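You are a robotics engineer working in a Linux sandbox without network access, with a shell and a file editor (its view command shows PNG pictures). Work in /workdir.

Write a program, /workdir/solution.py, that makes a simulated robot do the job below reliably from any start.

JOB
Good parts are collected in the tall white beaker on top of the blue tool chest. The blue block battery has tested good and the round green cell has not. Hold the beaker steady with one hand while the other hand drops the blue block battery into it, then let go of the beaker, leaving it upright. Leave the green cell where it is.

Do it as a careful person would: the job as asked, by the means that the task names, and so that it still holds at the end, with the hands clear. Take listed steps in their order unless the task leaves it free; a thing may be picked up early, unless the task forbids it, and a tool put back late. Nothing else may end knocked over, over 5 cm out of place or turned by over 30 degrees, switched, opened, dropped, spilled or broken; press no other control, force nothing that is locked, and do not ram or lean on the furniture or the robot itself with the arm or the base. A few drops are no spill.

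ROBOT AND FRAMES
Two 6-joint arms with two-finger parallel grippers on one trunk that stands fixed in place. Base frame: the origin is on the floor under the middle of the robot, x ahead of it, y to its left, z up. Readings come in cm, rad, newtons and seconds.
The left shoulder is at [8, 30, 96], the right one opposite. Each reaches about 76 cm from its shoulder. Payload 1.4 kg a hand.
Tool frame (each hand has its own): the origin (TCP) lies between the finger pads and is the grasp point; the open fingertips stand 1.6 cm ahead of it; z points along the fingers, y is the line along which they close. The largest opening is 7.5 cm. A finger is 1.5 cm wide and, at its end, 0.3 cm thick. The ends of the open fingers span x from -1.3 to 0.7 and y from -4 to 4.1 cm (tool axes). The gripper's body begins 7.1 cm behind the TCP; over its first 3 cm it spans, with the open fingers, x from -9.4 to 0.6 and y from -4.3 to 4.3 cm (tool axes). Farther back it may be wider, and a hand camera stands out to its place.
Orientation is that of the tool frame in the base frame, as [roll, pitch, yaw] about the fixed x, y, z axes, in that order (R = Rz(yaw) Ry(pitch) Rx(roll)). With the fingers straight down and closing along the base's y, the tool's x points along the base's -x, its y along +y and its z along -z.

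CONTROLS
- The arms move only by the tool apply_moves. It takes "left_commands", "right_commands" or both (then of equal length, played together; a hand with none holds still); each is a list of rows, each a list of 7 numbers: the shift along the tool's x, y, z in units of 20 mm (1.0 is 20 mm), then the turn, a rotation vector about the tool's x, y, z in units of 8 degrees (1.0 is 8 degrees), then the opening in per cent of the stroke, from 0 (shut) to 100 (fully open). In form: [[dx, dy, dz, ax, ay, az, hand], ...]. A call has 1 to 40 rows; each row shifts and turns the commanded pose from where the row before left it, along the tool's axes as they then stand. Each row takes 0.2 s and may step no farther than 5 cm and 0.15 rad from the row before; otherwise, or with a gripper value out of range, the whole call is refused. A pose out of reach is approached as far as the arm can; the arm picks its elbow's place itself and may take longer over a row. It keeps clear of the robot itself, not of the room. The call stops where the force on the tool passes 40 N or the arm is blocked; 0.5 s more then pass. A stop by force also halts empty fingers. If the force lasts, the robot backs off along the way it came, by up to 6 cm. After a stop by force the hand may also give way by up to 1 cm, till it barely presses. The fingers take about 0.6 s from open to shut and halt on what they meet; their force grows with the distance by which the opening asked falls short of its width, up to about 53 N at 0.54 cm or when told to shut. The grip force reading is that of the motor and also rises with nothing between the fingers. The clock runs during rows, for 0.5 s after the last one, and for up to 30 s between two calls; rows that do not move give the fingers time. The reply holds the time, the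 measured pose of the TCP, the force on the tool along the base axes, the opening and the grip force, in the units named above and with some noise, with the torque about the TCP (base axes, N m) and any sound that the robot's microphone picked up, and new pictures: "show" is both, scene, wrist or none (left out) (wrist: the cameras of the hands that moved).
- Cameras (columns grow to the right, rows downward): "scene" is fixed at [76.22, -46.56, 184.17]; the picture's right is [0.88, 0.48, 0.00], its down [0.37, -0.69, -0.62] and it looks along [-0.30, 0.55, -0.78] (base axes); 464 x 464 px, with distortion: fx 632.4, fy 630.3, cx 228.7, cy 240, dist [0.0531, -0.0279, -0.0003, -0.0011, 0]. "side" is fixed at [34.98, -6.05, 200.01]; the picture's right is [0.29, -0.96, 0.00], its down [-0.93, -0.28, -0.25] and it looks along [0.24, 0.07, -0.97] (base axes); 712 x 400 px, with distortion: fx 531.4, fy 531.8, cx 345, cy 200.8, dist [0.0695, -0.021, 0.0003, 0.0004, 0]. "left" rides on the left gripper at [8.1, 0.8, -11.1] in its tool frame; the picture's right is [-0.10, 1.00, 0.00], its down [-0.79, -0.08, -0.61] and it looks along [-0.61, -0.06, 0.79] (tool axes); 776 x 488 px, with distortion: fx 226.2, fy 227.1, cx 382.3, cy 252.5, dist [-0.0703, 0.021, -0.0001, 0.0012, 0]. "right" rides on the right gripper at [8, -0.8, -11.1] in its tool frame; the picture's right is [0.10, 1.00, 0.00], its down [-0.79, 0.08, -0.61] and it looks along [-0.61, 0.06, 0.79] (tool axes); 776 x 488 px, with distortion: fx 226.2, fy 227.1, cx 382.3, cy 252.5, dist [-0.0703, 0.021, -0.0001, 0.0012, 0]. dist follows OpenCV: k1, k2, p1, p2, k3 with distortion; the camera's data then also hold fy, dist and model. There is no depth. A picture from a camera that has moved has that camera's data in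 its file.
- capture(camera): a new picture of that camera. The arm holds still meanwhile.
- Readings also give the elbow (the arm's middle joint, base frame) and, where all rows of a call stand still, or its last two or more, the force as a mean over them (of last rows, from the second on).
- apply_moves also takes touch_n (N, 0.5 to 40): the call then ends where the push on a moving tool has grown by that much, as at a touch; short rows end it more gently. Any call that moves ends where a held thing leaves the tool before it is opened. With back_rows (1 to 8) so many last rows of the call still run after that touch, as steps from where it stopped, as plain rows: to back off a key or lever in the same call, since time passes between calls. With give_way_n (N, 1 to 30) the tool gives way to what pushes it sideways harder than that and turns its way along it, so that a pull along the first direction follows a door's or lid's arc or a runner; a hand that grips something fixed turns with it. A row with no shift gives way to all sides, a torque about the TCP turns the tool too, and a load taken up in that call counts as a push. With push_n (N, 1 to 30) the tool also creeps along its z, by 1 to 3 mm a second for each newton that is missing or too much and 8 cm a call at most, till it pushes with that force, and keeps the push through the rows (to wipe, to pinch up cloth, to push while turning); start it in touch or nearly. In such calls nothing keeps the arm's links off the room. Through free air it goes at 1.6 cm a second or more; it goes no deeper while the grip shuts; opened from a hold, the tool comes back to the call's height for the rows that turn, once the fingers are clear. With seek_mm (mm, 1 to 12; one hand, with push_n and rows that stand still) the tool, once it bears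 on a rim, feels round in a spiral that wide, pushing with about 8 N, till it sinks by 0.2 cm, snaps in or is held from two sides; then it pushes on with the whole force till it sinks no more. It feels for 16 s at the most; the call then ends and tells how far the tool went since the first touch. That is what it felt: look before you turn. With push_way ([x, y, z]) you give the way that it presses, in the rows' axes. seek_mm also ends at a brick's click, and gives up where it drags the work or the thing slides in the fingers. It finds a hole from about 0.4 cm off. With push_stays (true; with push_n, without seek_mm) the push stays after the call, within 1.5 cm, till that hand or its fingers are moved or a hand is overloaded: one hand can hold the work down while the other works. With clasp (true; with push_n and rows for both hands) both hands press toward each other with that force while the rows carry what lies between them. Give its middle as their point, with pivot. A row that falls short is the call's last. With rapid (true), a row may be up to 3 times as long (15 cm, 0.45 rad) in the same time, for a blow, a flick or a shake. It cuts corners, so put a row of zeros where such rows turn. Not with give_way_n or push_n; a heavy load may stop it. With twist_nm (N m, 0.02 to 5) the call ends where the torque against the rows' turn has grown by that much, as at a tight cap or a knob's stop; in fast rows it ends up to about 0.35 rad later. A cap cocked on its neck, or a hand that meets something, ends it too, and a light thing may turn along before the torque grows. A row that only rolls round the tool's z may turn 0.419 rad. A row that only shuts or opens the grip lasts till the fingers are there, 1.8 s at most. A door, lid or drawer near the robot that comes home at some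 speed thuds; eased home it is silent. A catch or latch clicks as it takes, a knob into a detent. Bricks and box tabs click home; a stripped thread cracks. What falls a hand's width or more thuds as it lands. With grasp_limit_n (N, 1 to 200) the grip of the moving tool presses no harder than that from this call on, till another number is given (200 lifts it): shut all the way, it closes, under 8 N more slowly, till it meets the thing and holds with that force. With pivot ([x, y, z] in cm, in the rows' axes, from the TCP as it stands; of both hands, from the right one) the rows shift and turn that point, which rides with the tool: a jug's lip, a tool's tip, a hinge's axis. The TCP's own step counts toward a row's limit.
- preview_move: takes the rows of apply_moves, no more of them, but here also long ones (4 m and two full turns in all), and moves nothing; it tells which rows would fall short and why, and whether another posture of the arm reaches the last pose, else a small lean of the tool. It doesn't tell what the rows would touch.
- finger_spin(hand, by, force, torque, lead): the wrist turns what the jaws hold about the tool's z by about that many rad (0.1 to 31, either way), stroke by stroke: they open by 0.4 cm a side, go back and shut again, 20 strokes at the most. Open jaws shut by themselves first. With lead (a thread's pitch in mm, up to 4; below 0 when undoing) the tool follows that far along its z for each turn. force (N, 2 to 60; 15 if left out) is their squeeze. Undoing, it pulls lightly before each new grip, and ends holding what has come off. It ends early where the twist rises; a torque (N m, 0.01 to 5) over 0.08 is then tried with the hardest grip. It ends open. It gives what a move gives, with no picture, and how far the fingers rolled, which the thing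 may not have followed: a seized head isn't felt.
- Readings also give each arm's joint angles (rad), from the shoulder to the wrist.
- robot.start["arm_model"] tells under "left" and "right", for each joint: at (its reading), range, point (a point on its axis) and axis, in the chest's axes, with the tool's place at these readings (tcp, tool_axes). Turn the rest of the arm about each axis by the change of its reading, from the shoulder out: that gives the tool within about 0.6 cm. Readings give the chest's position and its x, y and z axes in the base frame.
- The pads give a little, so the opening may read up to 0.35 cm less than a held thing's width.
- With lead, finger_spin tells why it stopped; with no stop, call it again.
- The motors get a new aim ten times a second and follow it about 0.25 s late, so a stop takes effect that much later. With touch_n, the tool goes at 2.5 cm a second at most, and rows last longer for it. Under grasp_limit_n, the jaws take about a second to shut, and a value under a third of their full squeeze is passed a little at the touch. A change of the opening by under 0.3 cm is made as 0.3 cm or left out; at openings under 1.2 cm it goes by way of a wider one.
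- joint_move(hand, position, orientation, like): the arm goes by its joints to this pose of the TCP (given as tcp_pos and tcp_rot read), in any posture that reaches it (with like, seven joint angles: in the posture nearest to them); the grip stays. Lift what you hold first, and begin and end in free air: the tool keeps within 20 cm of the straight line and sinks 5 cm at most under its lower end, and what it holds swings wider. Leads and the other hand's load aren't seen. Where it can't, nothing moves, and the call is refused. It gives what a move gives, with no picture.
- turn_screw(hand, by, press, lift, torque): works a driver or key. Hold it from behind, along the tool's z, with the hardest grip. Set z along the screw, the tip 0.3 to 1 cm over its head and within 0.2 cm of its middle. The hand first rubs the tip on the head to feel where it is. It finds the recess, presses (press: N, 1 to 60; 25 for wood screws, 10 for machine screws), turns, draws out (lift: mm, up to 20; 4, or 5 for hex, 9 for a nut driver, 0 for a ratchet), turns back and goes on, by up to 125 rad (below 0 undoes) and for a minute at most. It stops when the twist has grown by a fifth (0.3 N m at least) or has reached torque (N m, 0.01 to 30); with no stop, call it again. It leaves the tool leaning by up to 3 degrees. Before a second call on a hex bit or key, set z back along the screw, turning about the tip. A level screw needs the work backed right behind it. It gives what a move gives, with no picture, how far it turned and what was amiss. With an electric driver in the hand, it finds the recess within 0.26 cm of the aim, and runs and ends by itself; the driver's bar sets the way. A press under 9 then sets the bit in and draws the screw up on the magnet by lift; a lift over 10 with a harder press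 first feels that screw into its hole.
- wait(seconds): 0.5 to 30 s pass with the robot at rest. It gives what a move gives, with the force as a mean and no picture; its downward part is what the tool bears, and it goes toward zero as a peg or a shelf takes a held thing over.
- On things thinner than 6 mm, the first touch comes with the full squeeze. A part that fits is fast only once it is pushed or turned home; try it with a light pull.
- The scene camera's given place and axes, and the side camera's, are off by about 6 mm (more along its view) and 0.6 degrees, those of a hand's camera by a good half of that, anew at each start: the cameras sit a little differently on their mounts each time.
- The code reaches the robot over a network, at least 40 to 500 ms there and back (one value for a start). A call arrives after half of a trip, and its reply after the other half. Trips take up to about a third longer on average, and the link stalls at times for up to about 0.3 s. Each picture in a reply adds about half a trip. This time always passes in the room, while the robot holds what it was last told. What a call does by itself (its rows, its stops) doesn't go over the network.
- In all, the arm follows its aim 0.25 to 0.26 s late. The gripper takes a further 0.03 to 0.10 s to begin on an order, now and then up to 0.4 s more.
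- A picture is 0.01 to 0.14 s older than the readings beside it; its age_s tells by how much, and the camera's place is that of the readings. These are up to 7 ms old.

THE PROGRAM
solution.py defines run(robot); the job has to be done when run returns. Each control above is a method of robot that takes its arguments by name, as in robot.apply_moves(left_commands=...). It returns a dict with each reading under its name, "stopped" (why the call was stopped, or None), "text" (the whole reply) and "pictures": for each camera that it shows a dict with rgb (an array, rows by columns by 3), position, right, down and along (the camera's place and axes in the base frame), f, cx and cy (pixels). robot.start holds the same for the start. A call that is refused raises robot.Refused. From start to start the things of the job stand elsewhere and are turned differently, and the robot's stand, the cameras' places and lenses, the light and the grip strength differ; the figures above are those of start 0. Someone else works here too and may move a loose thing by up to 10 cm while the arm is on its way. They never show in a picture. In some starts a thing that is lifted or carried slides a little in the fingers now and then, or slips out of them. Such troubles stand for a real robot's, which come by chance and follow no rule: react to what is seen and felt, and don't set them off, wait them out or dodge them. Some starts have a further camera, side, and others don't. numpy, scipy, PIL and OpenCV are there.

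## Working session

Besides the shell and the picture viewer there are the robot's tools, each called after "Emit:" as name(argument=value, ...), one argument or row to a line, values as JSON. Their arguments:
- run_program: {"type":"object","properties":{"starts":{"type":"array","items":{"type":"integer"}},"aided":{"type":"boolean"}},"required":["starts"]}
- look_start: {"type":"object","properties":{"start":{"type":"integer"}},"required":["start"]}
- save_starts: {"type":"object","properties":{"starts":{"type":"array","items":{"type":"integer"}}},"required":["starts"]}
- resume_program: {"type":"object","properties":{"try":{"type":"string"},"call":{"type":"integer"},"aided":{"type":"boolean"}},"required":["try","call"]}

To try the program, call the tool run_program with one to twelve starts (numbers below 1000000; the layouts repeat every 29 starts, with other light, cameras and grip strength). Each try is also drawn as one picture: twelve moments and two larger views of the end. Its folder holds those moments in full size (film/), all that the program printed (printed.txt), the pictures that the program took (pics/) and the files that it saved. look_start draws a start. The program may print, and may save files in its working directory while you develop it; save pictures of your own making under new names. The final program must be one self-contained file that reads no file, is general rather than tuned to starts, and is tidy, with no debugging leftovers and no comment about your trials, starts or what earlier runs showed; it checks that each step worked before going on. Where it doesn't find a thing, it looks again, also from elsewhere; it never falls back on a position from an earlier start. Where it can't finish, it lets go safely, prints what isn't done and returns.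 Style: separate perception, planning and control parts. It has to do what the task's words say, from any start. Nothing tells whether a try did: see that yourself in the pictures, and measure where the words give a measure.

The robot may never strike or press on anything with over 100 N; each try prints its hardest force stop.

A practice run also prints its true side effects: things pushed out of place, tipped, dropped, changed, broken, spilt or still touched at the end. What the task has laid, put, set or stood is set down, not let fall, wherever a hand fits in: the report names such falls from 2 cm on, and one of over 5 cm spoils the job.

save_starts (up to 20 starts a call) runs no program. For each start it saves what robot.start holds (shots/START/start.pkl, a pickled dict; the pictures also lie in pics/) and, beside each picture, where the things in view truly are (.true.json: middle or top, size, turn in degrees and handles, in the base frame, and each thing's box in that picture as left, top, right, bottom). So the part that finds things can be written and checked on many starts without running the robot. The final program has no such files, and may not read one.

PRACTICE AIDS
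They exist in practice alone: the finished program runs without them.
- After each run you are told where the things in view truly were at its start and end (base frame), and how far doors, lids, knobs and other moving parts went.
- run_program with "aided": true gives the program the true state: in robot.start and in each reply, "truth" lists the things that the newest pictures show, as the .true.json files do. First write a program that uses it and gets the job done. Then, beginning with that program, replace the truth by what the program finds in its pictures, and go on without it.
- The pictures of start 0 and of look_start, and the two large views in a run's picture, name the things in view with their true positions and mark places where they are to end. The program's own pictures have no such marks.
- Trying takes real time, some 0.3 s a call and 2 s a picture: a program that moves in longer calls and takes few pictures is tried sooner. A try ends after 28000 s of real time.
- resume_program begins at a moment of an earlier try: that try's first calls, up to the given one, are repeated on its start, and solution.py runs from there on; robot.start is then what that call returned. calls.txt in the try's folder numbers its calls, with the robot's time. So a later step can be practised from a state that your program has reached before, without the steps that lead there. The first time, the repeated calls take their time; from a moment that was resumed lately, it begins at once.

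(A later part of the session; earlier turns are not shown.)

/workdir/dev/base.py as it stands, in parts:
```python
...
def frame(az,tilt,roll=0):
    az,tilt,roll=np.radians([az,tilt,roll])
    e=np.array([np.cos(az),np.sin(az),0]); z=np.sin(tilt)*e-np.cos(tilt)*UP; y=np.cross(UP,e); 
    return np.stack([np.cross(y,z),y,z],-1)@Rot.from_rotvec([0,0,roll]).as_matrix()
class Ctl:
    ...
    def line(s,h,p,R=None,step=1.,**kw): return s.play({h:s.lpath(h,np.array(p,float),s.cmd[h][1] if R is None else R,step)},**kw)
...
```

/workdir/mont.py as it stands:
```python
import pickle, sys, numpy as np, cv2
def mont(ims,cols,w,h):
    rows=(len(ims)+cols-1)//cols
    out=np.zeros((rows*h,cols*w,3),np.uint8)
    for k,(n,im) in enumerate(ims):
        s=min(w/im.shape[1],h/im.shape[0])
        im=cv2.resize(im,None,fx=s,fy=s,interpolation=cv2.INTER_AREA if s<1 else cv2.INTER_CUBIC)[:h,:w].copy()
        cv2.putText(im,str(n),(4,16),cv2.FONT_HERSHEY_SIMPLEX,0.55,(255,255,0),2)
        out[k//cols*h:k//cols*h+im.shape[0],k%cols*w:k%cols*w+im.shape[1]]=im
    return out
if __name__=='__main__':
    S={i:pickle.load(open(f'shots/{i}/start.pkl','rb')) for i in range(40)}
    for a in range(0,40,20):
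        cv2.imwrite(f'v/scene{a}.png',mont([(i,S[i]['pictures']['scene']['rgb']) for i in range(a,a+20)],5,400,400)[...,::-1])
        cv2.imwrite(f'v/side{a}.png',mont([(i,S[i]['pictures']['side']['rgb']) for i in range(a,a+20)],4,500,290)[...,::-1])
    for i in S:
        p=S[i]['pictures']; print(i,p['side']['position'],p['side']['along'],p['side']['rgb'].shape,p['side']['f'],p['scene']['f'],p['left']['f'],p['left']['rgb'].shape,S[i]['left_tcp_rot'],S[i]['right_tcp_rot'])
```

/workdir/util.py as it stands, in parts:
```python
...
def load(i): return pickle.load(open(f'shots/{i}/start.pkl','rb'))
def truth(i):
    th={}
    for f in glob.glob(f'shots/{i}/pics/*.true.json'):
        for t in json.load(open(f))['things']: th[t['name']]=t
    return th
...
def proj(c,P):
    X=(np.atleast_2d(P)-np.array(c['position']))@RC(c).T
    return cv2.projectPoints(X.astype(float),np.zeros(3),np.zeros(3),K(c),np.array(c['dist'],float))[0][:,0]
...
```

View /workdir/v/a.png

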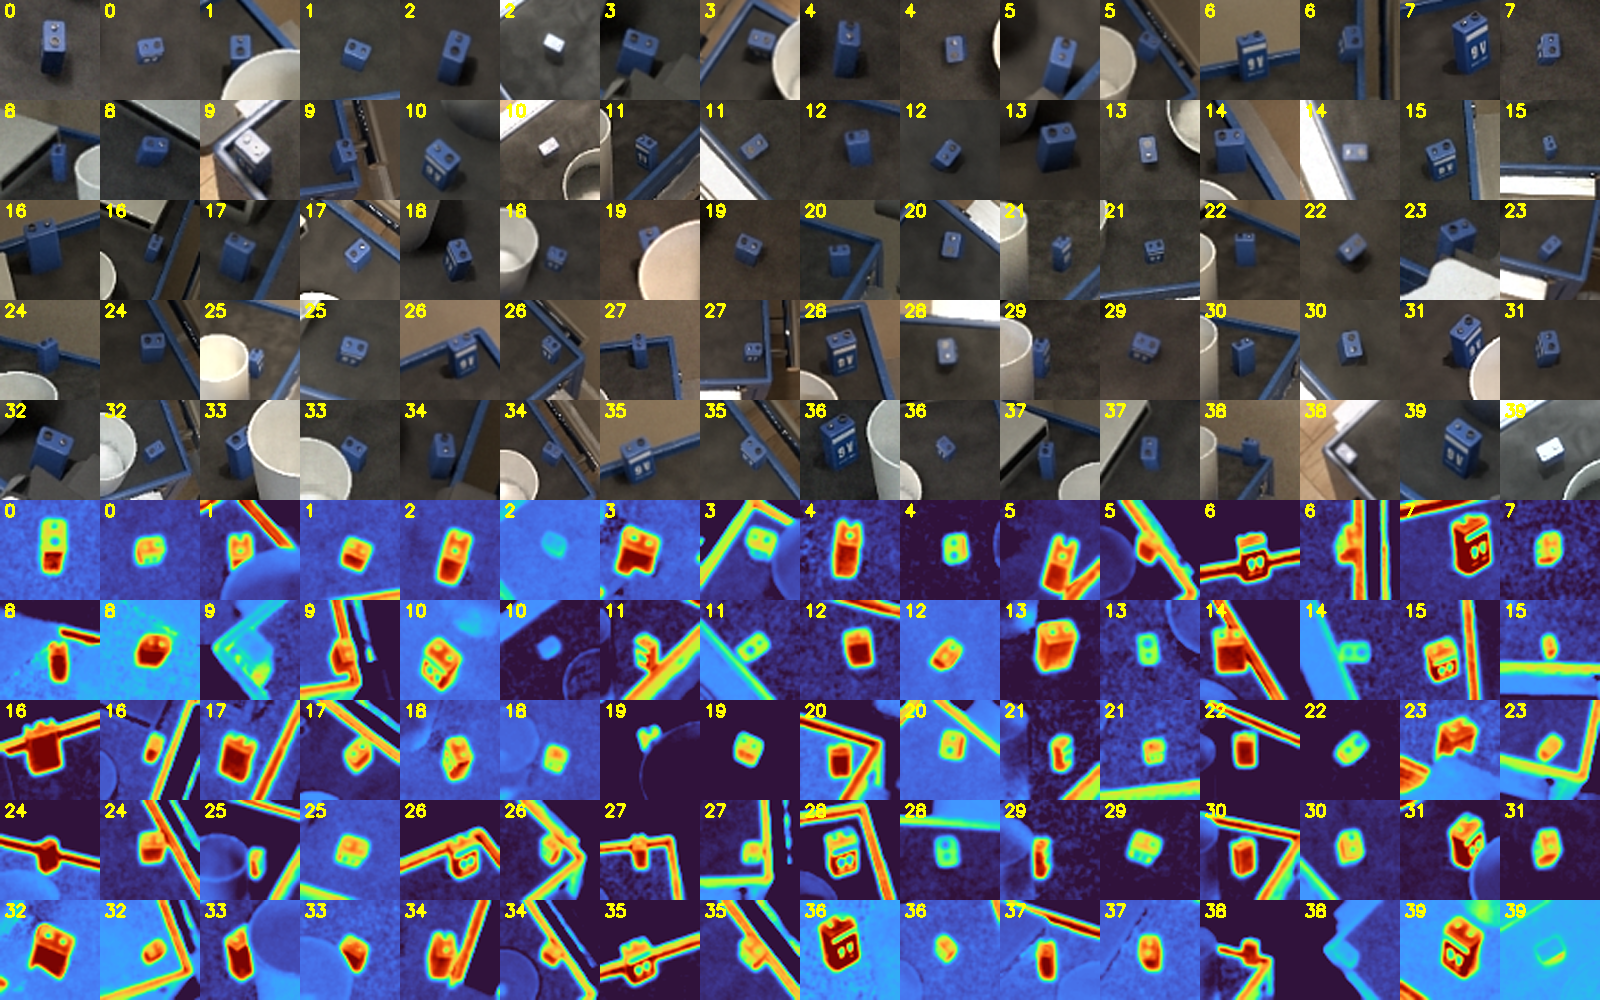

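```bash
cd /workdir; cat > dev/p0_head.py <<'E'
"""Hold the beaker by its rim with one hand and drop the block battery into it with the other.

Lengths are in cm and angles in rad, in the robot's base frame.
"""
from dataclasses import dataclass, replace

import cv2
import numpy as np
from scipy.spatial.transform import Rotation

UP = np.array([0.0, 0.0, 1.0])
DEG = np.pi / 180

# The furniture and the things of the job.
TOP_Z = 96.0                         # the mat on the chest
MAT_HALF = np.array([22.0, 33.0])    # half its depth and width, inside the lip
LIP_WIDTH, LIP_HEIGHT = 1.0, 1.0
BEAKER_HEIGHT, RIM_RADIUS, FOOT_RADIUS, WALL = 13.0, 4.7, 4.3, 0.25
RIM_Z = TOP_Z + BEAKER_HEIGHT
STANDING, ON_EDGE, FLAT = (2.6, 1.75, 4.5), (4.5, 1.75, 2.6), (4.5, 2.6, 1.75)


def heading(angle):
    """Level unit vectors at these azimuths."""
    angle = np.asarray(angle, float)
    return np.stack([np.cos(angle), np.sin(angle), np.zeros_like(angle)], -1)


def azimuth(vector):
    return np.arctan2(vector[..., 1], vector[..., 0])


def length(vector):
    return np.linalg.norm(vector, axis=-1)


def dot(a, b):
    return (a * b).sum(-1)


def turned(vector, angle):
    """Vectors turned about the vertical."""
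    c, s = np.cos(angle), np.sin(angle)
    x, y = c * vector[..., 0] - s * vector[..., 1], s * vector[..., 0] + c * vector[..., 1]
    return np.stack([x, y, np.broadcast_to(vector[..., 2], x.shape)], -1)


def foot(place):
    """The point on the mat for places given as (x, y, yaw)."""
    return place * [1, 1, 0] + TOP_Z * UP


def grid(*axes):
    """Every combination of the values on these axes, one a row."""
    return np.stack(np.meshgrid(*axes, indexing="ij"), -1).reshape(-1, len(axes))


E
cat > dev/p1_percep.py <<'E'
# ======================================================================================
# Perception
# ======================================================================================

BLUE, BRIGHT, ANY = range(3)         # an edge has blue inside, brighter inside, or any contrast
EDGE_SCALE = np.array([0.05, 0.05, 0.03])
DIRECTIONS = 16


@dataclass
class Outline:
    """Points on a thing's edges; seen from the camera, the inside is left of each tangent."""
    points: np.ndarray
    tangents: np.ndarray
    kinds: np.ndarray
    shown: np.ndarray


@dataclass
class Chest:
    place: np.ndarray

    def outline(self, place, eye):
        """The line between the mat and the blue lip."""
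        local, inward = [], []
        for axis, count in ((0, 26), (1, 18)):
            for side in (-1, 1):
                for along in np.linspace(-0.96, 0.96, count):
                    local.append(np.r_[np.roll([side, along], axis) * MAT_HALF, 0])
                    inward.append(np.r_[np.roll([-side, 0], axis), 0])
        yaw = place[..., None, 2]
        points = foot(place)[..., None, :] + turned(np.array(local), yaw)
        inward = turned(np.array(inward, float), yaw)
        over_lip = dot(eye[..., None, :] - points, inward) < 0
        points = points + LIP_HEIGHT * over_lip[..., None] * UP
        return Outline(points, np.cross(UP, inward), np.full(len(local), BLUE), np.ones_like(over_lip))

    def local(self, points):
        """Points in the chest's axes: depth, side and height over the mat."""
        return turned(points - foot(self.place), -self.place[2])

    def places(self, step, inset):
        half = MAT_HALF - inset
        local = grid(np.arange(-half[0], half[0], step), np.arange(-half[1], half[1], step), [0.0])
        return (turned(local, self.place[2]) + self.place) * [1, 1, 0]


@dataclass
class Beaker:
    place: np.ndarray

    def outline(self, place, eye):
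        """The rim, both flanks and the near side of the foot."""
        base = foot(place)[..., None, :]
        to_eye = eye[..., None, :] - base
        facing, height = azimuth(to_eye), to_eye[..., 2]
        taper = (RIM_RADIUS - FOOT_RADIUS) / BEAKER_HEIGHT
        flank = np.arccos(np.clip((FOOT_RADIUS + taper * height) / length(to_eye[..., :2]), 0, 0.99))
        around = np.linspace(-np.pi, np.pi, 36, endpoint=False)
        rise = np.linspace(0.1, 0.95, 14)
        front = np.linspace(-0.8, 0.8, 8)
        angle = facing + np.concatenate([around + 0 * flank, flank + 0 * rise, -flank + 0 * rise,
                                         flank * front], -1)
        z = BEAKER_HEIGHT * np.r_[np.ones(36), rise, rise, np.zeros(8)]
        points = base + (FOOT_RADIUS + taper * z)[:, None] * heading(angle) + z[:, None] * UP
        on_flank = (z > 0) & (z < BEAKER_HEIGHT)
        tangents = np.where(on_flank[:, None], UP, heading(angle + np.pi / 2))
        from_above = height > BEAKER_HEIGHT + 0.1 * length(to_eye)
        on_rim = z == BEAKER_HEIGHT
        kinds = np.where(on_rim & from_above, BRIGHT, ANY)
        shown = ~on_rim | from_above | (np.cos(angle - facing) > np.cos(flank))
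        return Outline(points, tangents, kinds, shown)

    def hides(self, eye, points):
        """Whether the beaker stands between the eye and these points."""
        share = np.linspace(0, 0.98, 40)[:, None]
        way = eye + share * (points[..., None, :] - eye)
        inside = (length((way - self.place)[..., :2]) < RIM_RADIUS + 0.2) & (way[..., 2] < RIM_Z + 0.2)
        return inside.any(-1)


@dataclass
class Battery:
    place: np.ndarray
    size: tuple = STANDING

    def outline(self, place, eye):
        """The silhouette of the block."""
        half, axes = np.array(self.size) / 2, np.eye(3)
        local, first, second = [], [], []
        for k in range(3):
            for a, b in grid([-1, 1], [-1, 1]):
                u, v = a * axes[(k + 1) % 3], b * axes[(k + 2) % 3]
                for along in np.linspace(-0.7, 0.7, 1 + int(1.7 * self.size[k])):
                    local.append((u + v + along * axes[k] + UP) * half)
                    first.append(u)
                    second.append(v)
        yaw = place[..., None, 2]
        points = foot(place)[..., None, :] + turned(np.array(local), yaw)
        first, second = turned(np.array(first), yaw), turned(np.array(second), yaw)
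        to_eye = eye[..., None, :] - points
        sees_first, sees_second = dot(to_eye, first) > 0, dot(to_eye, second) > 0
        tangents = np.cross(first, second) * np.where(sees_first, 1, -1)[..., None]
        return Outline(points, tangents, np.full(len(local), BLUE), sees_first != sees_second)


class View:
    """One picture with its lens, its camera's pose and its edges."""

    def __init__(self, picture):
        self.eye = np.array(picture["position"], float)
        self.axes = np.array([picture["right"], picture["down"], picture["along"]], float)
        self.focal = np.array([picture["f"], picture.get("fy", picture["f"])])
        self.centre = np.array([picture["cx"], picture["cy"]])
        self.dist = np.array(picture.get("dist", np.zeros(5)), float)
        self.blockers = np.zeros((0, 4))
        rgb = cv2.GaussianBlur(np.asarray(picture["rgb"], np.float32), (0, 0), 0.8)
        self.size = np.array(rgb.shape[1::-1])
        self.blue = np.clip((rgb[..., 2] - np.maximum(rgb[..., 0], 0.8 * rgb[..., 1]))
                            / (rgb[..., 2] + rgb[..., 0] + 20), 0, 0.3)
        layers = np.dstack([self.blue, np.log(rgb + 25)])
        self.slopes = [cv2.Sobel(layers, cv2.CV_32F, dx, 1 - dx, scale=0.125) for dx in (1, 0)]
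        self.maps = {}

    def project(self, points, pose=None):
        """Pixels of points (..., n, 3), and whether they lie in the picture."""
        eye, axes = pose or (self.eye, self.axes)
        local = (points - eye[..., None, :]) @ np.swapaxes(axes, -1, -2)
        x, y = np.moveaxis(local[..., :2] / np.maximum(local[..., 2:], 0.5), -1, 0)
        k1, k2, p1, p2, k3 = self.dist
        r2 = np.minimum(x * x + y * y, 9.0)
        gain = 1 + r2 * (k1 + r2 * (k2 + r2 * k3))
        pixels = np.stack([x * gain + 2 * p1 * x * y + p2 * (r2 + 2 * x * x),
                           y * gain + 2 * p2 * x * y + p1 * (r2 + 2 * y * y)], -1)
        pixels = pixels * self.focal + self.centre
        return pixels, (local[..., 2] > 1) & ((pixels > 3) & (pixels < self.size - 4)).all(-1)

    def trace(self, outline, pose=None):
        """Pixels, inward normals and visibility of an outline."""
        pixels, inside = self.project(outline.points, pose)
        step = self.project(outline.points + 0.05 * outline.tangents, pose)[0] - pixels
        normals = step[..., ::-1] * [1, -1] / (length(step)[..., None] + 1e-9)
        return pixels, normals, inside & outline.shown

    def blocked(self, points):
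        """Whether one of the robot's parts stands between the camera and these points."""
        rays, centres = points - self.eye, self.blockers[:, :3] - self.eye
        reach = length(rays)[..., None]
        along = np.clip(rays @ centres.T / reach, 0, reach)
        miss = dot(centres, centres) - 2 * along * (rays @ centres.T) / reach + along ** 2
        return (miss < self.blockers[:, 3] ** 2).any(-1)

    @staticmethod
    def sample(image, pixels):
        flat = pixels.reshape(-1, 2).astype(np.float32)
        padded = np.resize(flat, (-(-len(flat) // 1000), 1000, 2))
        values = cv2.remap(image, padded, None, cv2.INTER_LINEAR)
        return values.reshape(-1, *image.shape[2:])[:len(flat)].reshape(pixels.shape[:-1] + image.shape[2:])

    @staticmethod
    def edge_strength(across, along, kind):
        """How strong an edge of this kind is, from the layers' slopes across and along it."""
        if kind == BLUE:
            value, stray = across[..., 0], np.abs(along[..., 0])
        elif kind == BRIGHT:
            value, stray = across[..., 1:].mean(-1), np.abs(along[..., 1:].mean(-1))
        else:
            value, stray = length(across[..., 1:]), length(along[..., 1:])
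        return np.maximum(value - stray, 0) / EDGE_SCALE[kind]

    def edge_maps(self, kind, slack):
        """For each direction, how near a fitting edge each pixel is."""
        if (kind, slack) not in self.maps:
            dx, dy = self.slopes
            maps = []
            for c, s, _ in heading(np.arange(DIRECTIONS) * 2 * np.pi / DIRECTIONS).astype(np.float32):
                strength = self.edge_strength(c * dx + s * dy, c * dy - s * dx, kind).astype(np.float32)
                spread = cv2.dilate(strength / (strength + 1), np.ones((2 * slack + 1,) * 2, np.uint8))
                maps.append(cv2.GaussianBlur(spread, (0, 0), 0.6 * slack + 0.3))
            self.maps[kind, slack] = np.array(maps)
        return self.maps[kind, slack]

    def support(self, outline, slack, pose=None):
        """Edge support (0 to 1) of each point of many outlines, and which points are in view."""
        pixels, normals, shown = self.trace(outline, pose)
        column, row = np.moveaxis(np.clip(np.rint(pixels), 0, self.size - 1).astype(int), -1, 0)
        direction = np.rint(azimuth(normals) * DIRECTIONS / (2 * np.pi)).astype(int) % DIRECTIONS
        values = np.zeros(shown.shape)
        for kind in np.unique(outline.kinds):
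            values += (outline.kinds == kind) * self.edge_maps(kind, slack)[direction, row, column]
        return values * shown, shown

    def nearest_edges(self, pixels, normals, kinds, reach):
        """Offset along each normal to the likeliest edge within reach, and that edge's weight."""
        offsets = np.arange(-reach, reach + 0.1, 0.5)
        tangents = normals[:, ::-1] * [1, -1]
        spots = (pixels[:, None, None] + offsets[:, None, None] * normals[:, None, None]
                 + np.array([-1.5, 0, 1.5])[:, None] * tangents[:, None, None])
        slope = np.stack([self.sample(image, spots).mean(2) for image in self.slopes], -1)
        across, along = dot(slope, normals[:, None, None]), dot(slope, tangents[:, None, None])
        strength = np.choose(kinds[:, None], [self.edge_strength(across, along, k) for k in range(3)])
        left, middle, right = strength[:, :-2], strength[:, 1:-1], strength[:, 2:]
        weight = middle / (middle + 1) * ((middle > left) & (middle >= right))
        rows, best = np.arange(len(pixels)), np.argmax(weight / (1 + (2 * offsets[1:-1] / reach) ** 2), 1)
        bend = np.minimum(left + right - 2 * middle, -1e-6)[rows, best]
        between = np.clip(0.25 * (left - right)[rows, best] / bend, -0.25, 0.25)
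        return offsets[1:-1][best] + between, weight[rows, best]


@dataclass
class Fit:
    error: np.ndarray       # of the camera's mounting
    things: list
    matched: list           # for each thing, how many of its points in view met an edge
    in_view: list
    cost: float             # of straying from the expected values

    def share(self, index):
        return self.matched[index] / max(self.in_view[index], 1)


def fit_outlines(view, camera, error, error_sigma, things, place_sigmas, reach, guess=None):
    """Adjust a camera's error and the things' places till their outlines lie on the picture's edges.

    camera(error) gives the camera's pose; the sigmas say how far each value may stray.
    """
    expected = np.concatenate([error] + [thing.place for thing in things])
    sigma = np.concatenate([error_sigma] + list(place_sigmas))
    cuts = np.cumsum([len(error)] + [3] * (len(things) - 1))
    strayed = np.zeros(len(sigma))
    if guess is not None:
        strayed[:len(error)] = (guess - error) / error_sigma

    def unpack(amounts):
        own, *places = np.split(expected + amounts * sigma, cuts, -1)
        return own, places

    own, places = unpack(strayed)
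    view.eye, view.axes = camera(own)
    clear = []
    for thing, place in zip(things, places):
        points = thing.outline(place, view.eye).points
        hidden = view.blocked(points)
        for other in things:
            if isinstance(other, Beaker) and other is not thing:
                hidden |= other.hides(view.eye, points)
        clear.append(~hidden)
    owner = np.repeat(np.arange(len(things)), [len(c) for c in clear])
    clear = np.concatenate(clear)

    for reach in (*np.geomspace(reach, 3, 5), 3, 3):
        trial = strayed + 1e-3 * np.vstack([np.zeros(len(sigma)), np.eye(len(sigma))])
        own, places = unpack(trial)
        pose = camera(own)
        outlines = [thing.outline(place, pose[0]) for thing, place in zip(things, places)]
        pixels, normals, shown = (np.concatenate(part, 1)
                                  for part in zip(*(view.trace(o, pose) for o in outlines)))
        kinds = np.concatenate([np.broadcast_to(o.kinds, o.shown.shape)[0] for o in outlines])
        slope = dot(pixels[1:] - pixels[0], normals[0]).T / 1e-3
        used = shown[0] & clear & (np.abs(slope).max(1) < 500)
        offset, strength = view.nearest_edges(np.where(used[:, None], pixels[0], 0), normals[0], kinds, reach)
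        step = np.zeros(len(sigma))
        for _ in range(4):
            weight = used * strength / (1 + ((offset - slope @ step) / (0.3 * reach)) ** 2) ** 2 / (0.4 * reach) ** 2
            step = np.linalg.solve(slope.T * weight @ slope + np.eye(len(sigma)),
                                   slope.T * weight @ offset - strayed)
        strayed = strayed + step

    own, places = unpack(strayed)
    view.eye, view.axes = camera(own)
    met = used & (np.abs(offset - slope @ step) < 1.3) & (strength > 0.2)
    return Fit(own, [replace(thing, place=place) for thing, place in zip(things, places)],
               np.bincount(owner, met), np.bincount(owner, used), float(strayed @ strayed))


def rigid_camera(view):
    """A camera whose error is a small turn and shift from its present pose."""
    eye, axes = view.eye, view.axes
    return lambda error: (eye + error[..., 3:], axes @ Rotation.from_rotvec(error[..., :3]).as_matrix())


E
cat > t4.py <<'E'
from util import *
exec(open('dev/p0_head.py').read()+open('dev/p1_percep.py').read())
np.set_printoptions(precision=2,suppress=True,linewidth=200)
def tplaces(th):
    d=th['top tool chest drawer']; a=-np.array(d['axis']); a/=np.linalg.norm(a); h=np.array(d['handles'][0])+a*25.7
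    b=th['block battery']
    return Chest(np.r_[h[:2],azimuth(a)]),Beaker(np.r_[th['water beaker']['centre'][:2],0]),Battery(np.r_[b['centre'][:2],b['yaw']*DEG])
def draw(view,pic,things,s=1):
    im=cv2.resize((255*(pic['rgb']/255.)**.75).astype(np.uint8),None,fx=s,fy=s,interpolation=cv2.INTER_CUBIC)
    for t,col in zip(things,[(255,255,0),(255,0,0),(0,255,0)]):
        o=t.outline(t.place,view.eye); px,n,sh=view.trace(o); sh=sh&~view.blocked(o.points)
        for p,nn in zip(px[sh],n[sh]):
            p=(p+.5)*s-.5; cv2.line(im,tuple(np.rint(p).astype(int)),tuple(np.rint(p+nn*3).astype(int)),col,1)
    return im
if __name__=='__main__':
    ims=[];out=[]
    for i in range(40):
        s=load(i); T=tplaces(truth(i))
        for cam in('scene','side'):
            v=View(s['pictures'][cam])
            f=fit_outlines(v,rigid_camera(v),np.zeros(6),[.012]*3+[.7]*3,T,[[1,1,.002],[.05,.05,1],[.1,.1,.02]],14)
            out.append(np.r_[T[0].local(foot(f.things[0].place))[:2],[f.share(k) for k in range(3)],f.cost])
            if i in(0,7,9) : ims.append((i,draw(v,s['pictures'][cam],f.things)))
    out=np.array(out); print(np.percentile(out,[0,10,50,90,100],axis=0))
    cv2.imwrite('v/a.png',mont(ims[0::2]+ims[1::2],3,560,464)[...,::-1])
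E
time python3 t4.py
```

```text
[[ 0.   -0.29  0.28  0.51  0.    0.39]
 [ 0.22 -0.13  0.63  0.54  0.53  0.67]
 [ 0.34  0.04  0.86  0.65  0.91  1.19]
 [ 0.49  0.22  0.96  0.85  1.    2.98]
 [ 0.62  0.3   1.    0.96  1.    5.53]]
real	0m16.529s
user	0m15.419s
sys	0m0.535s
```

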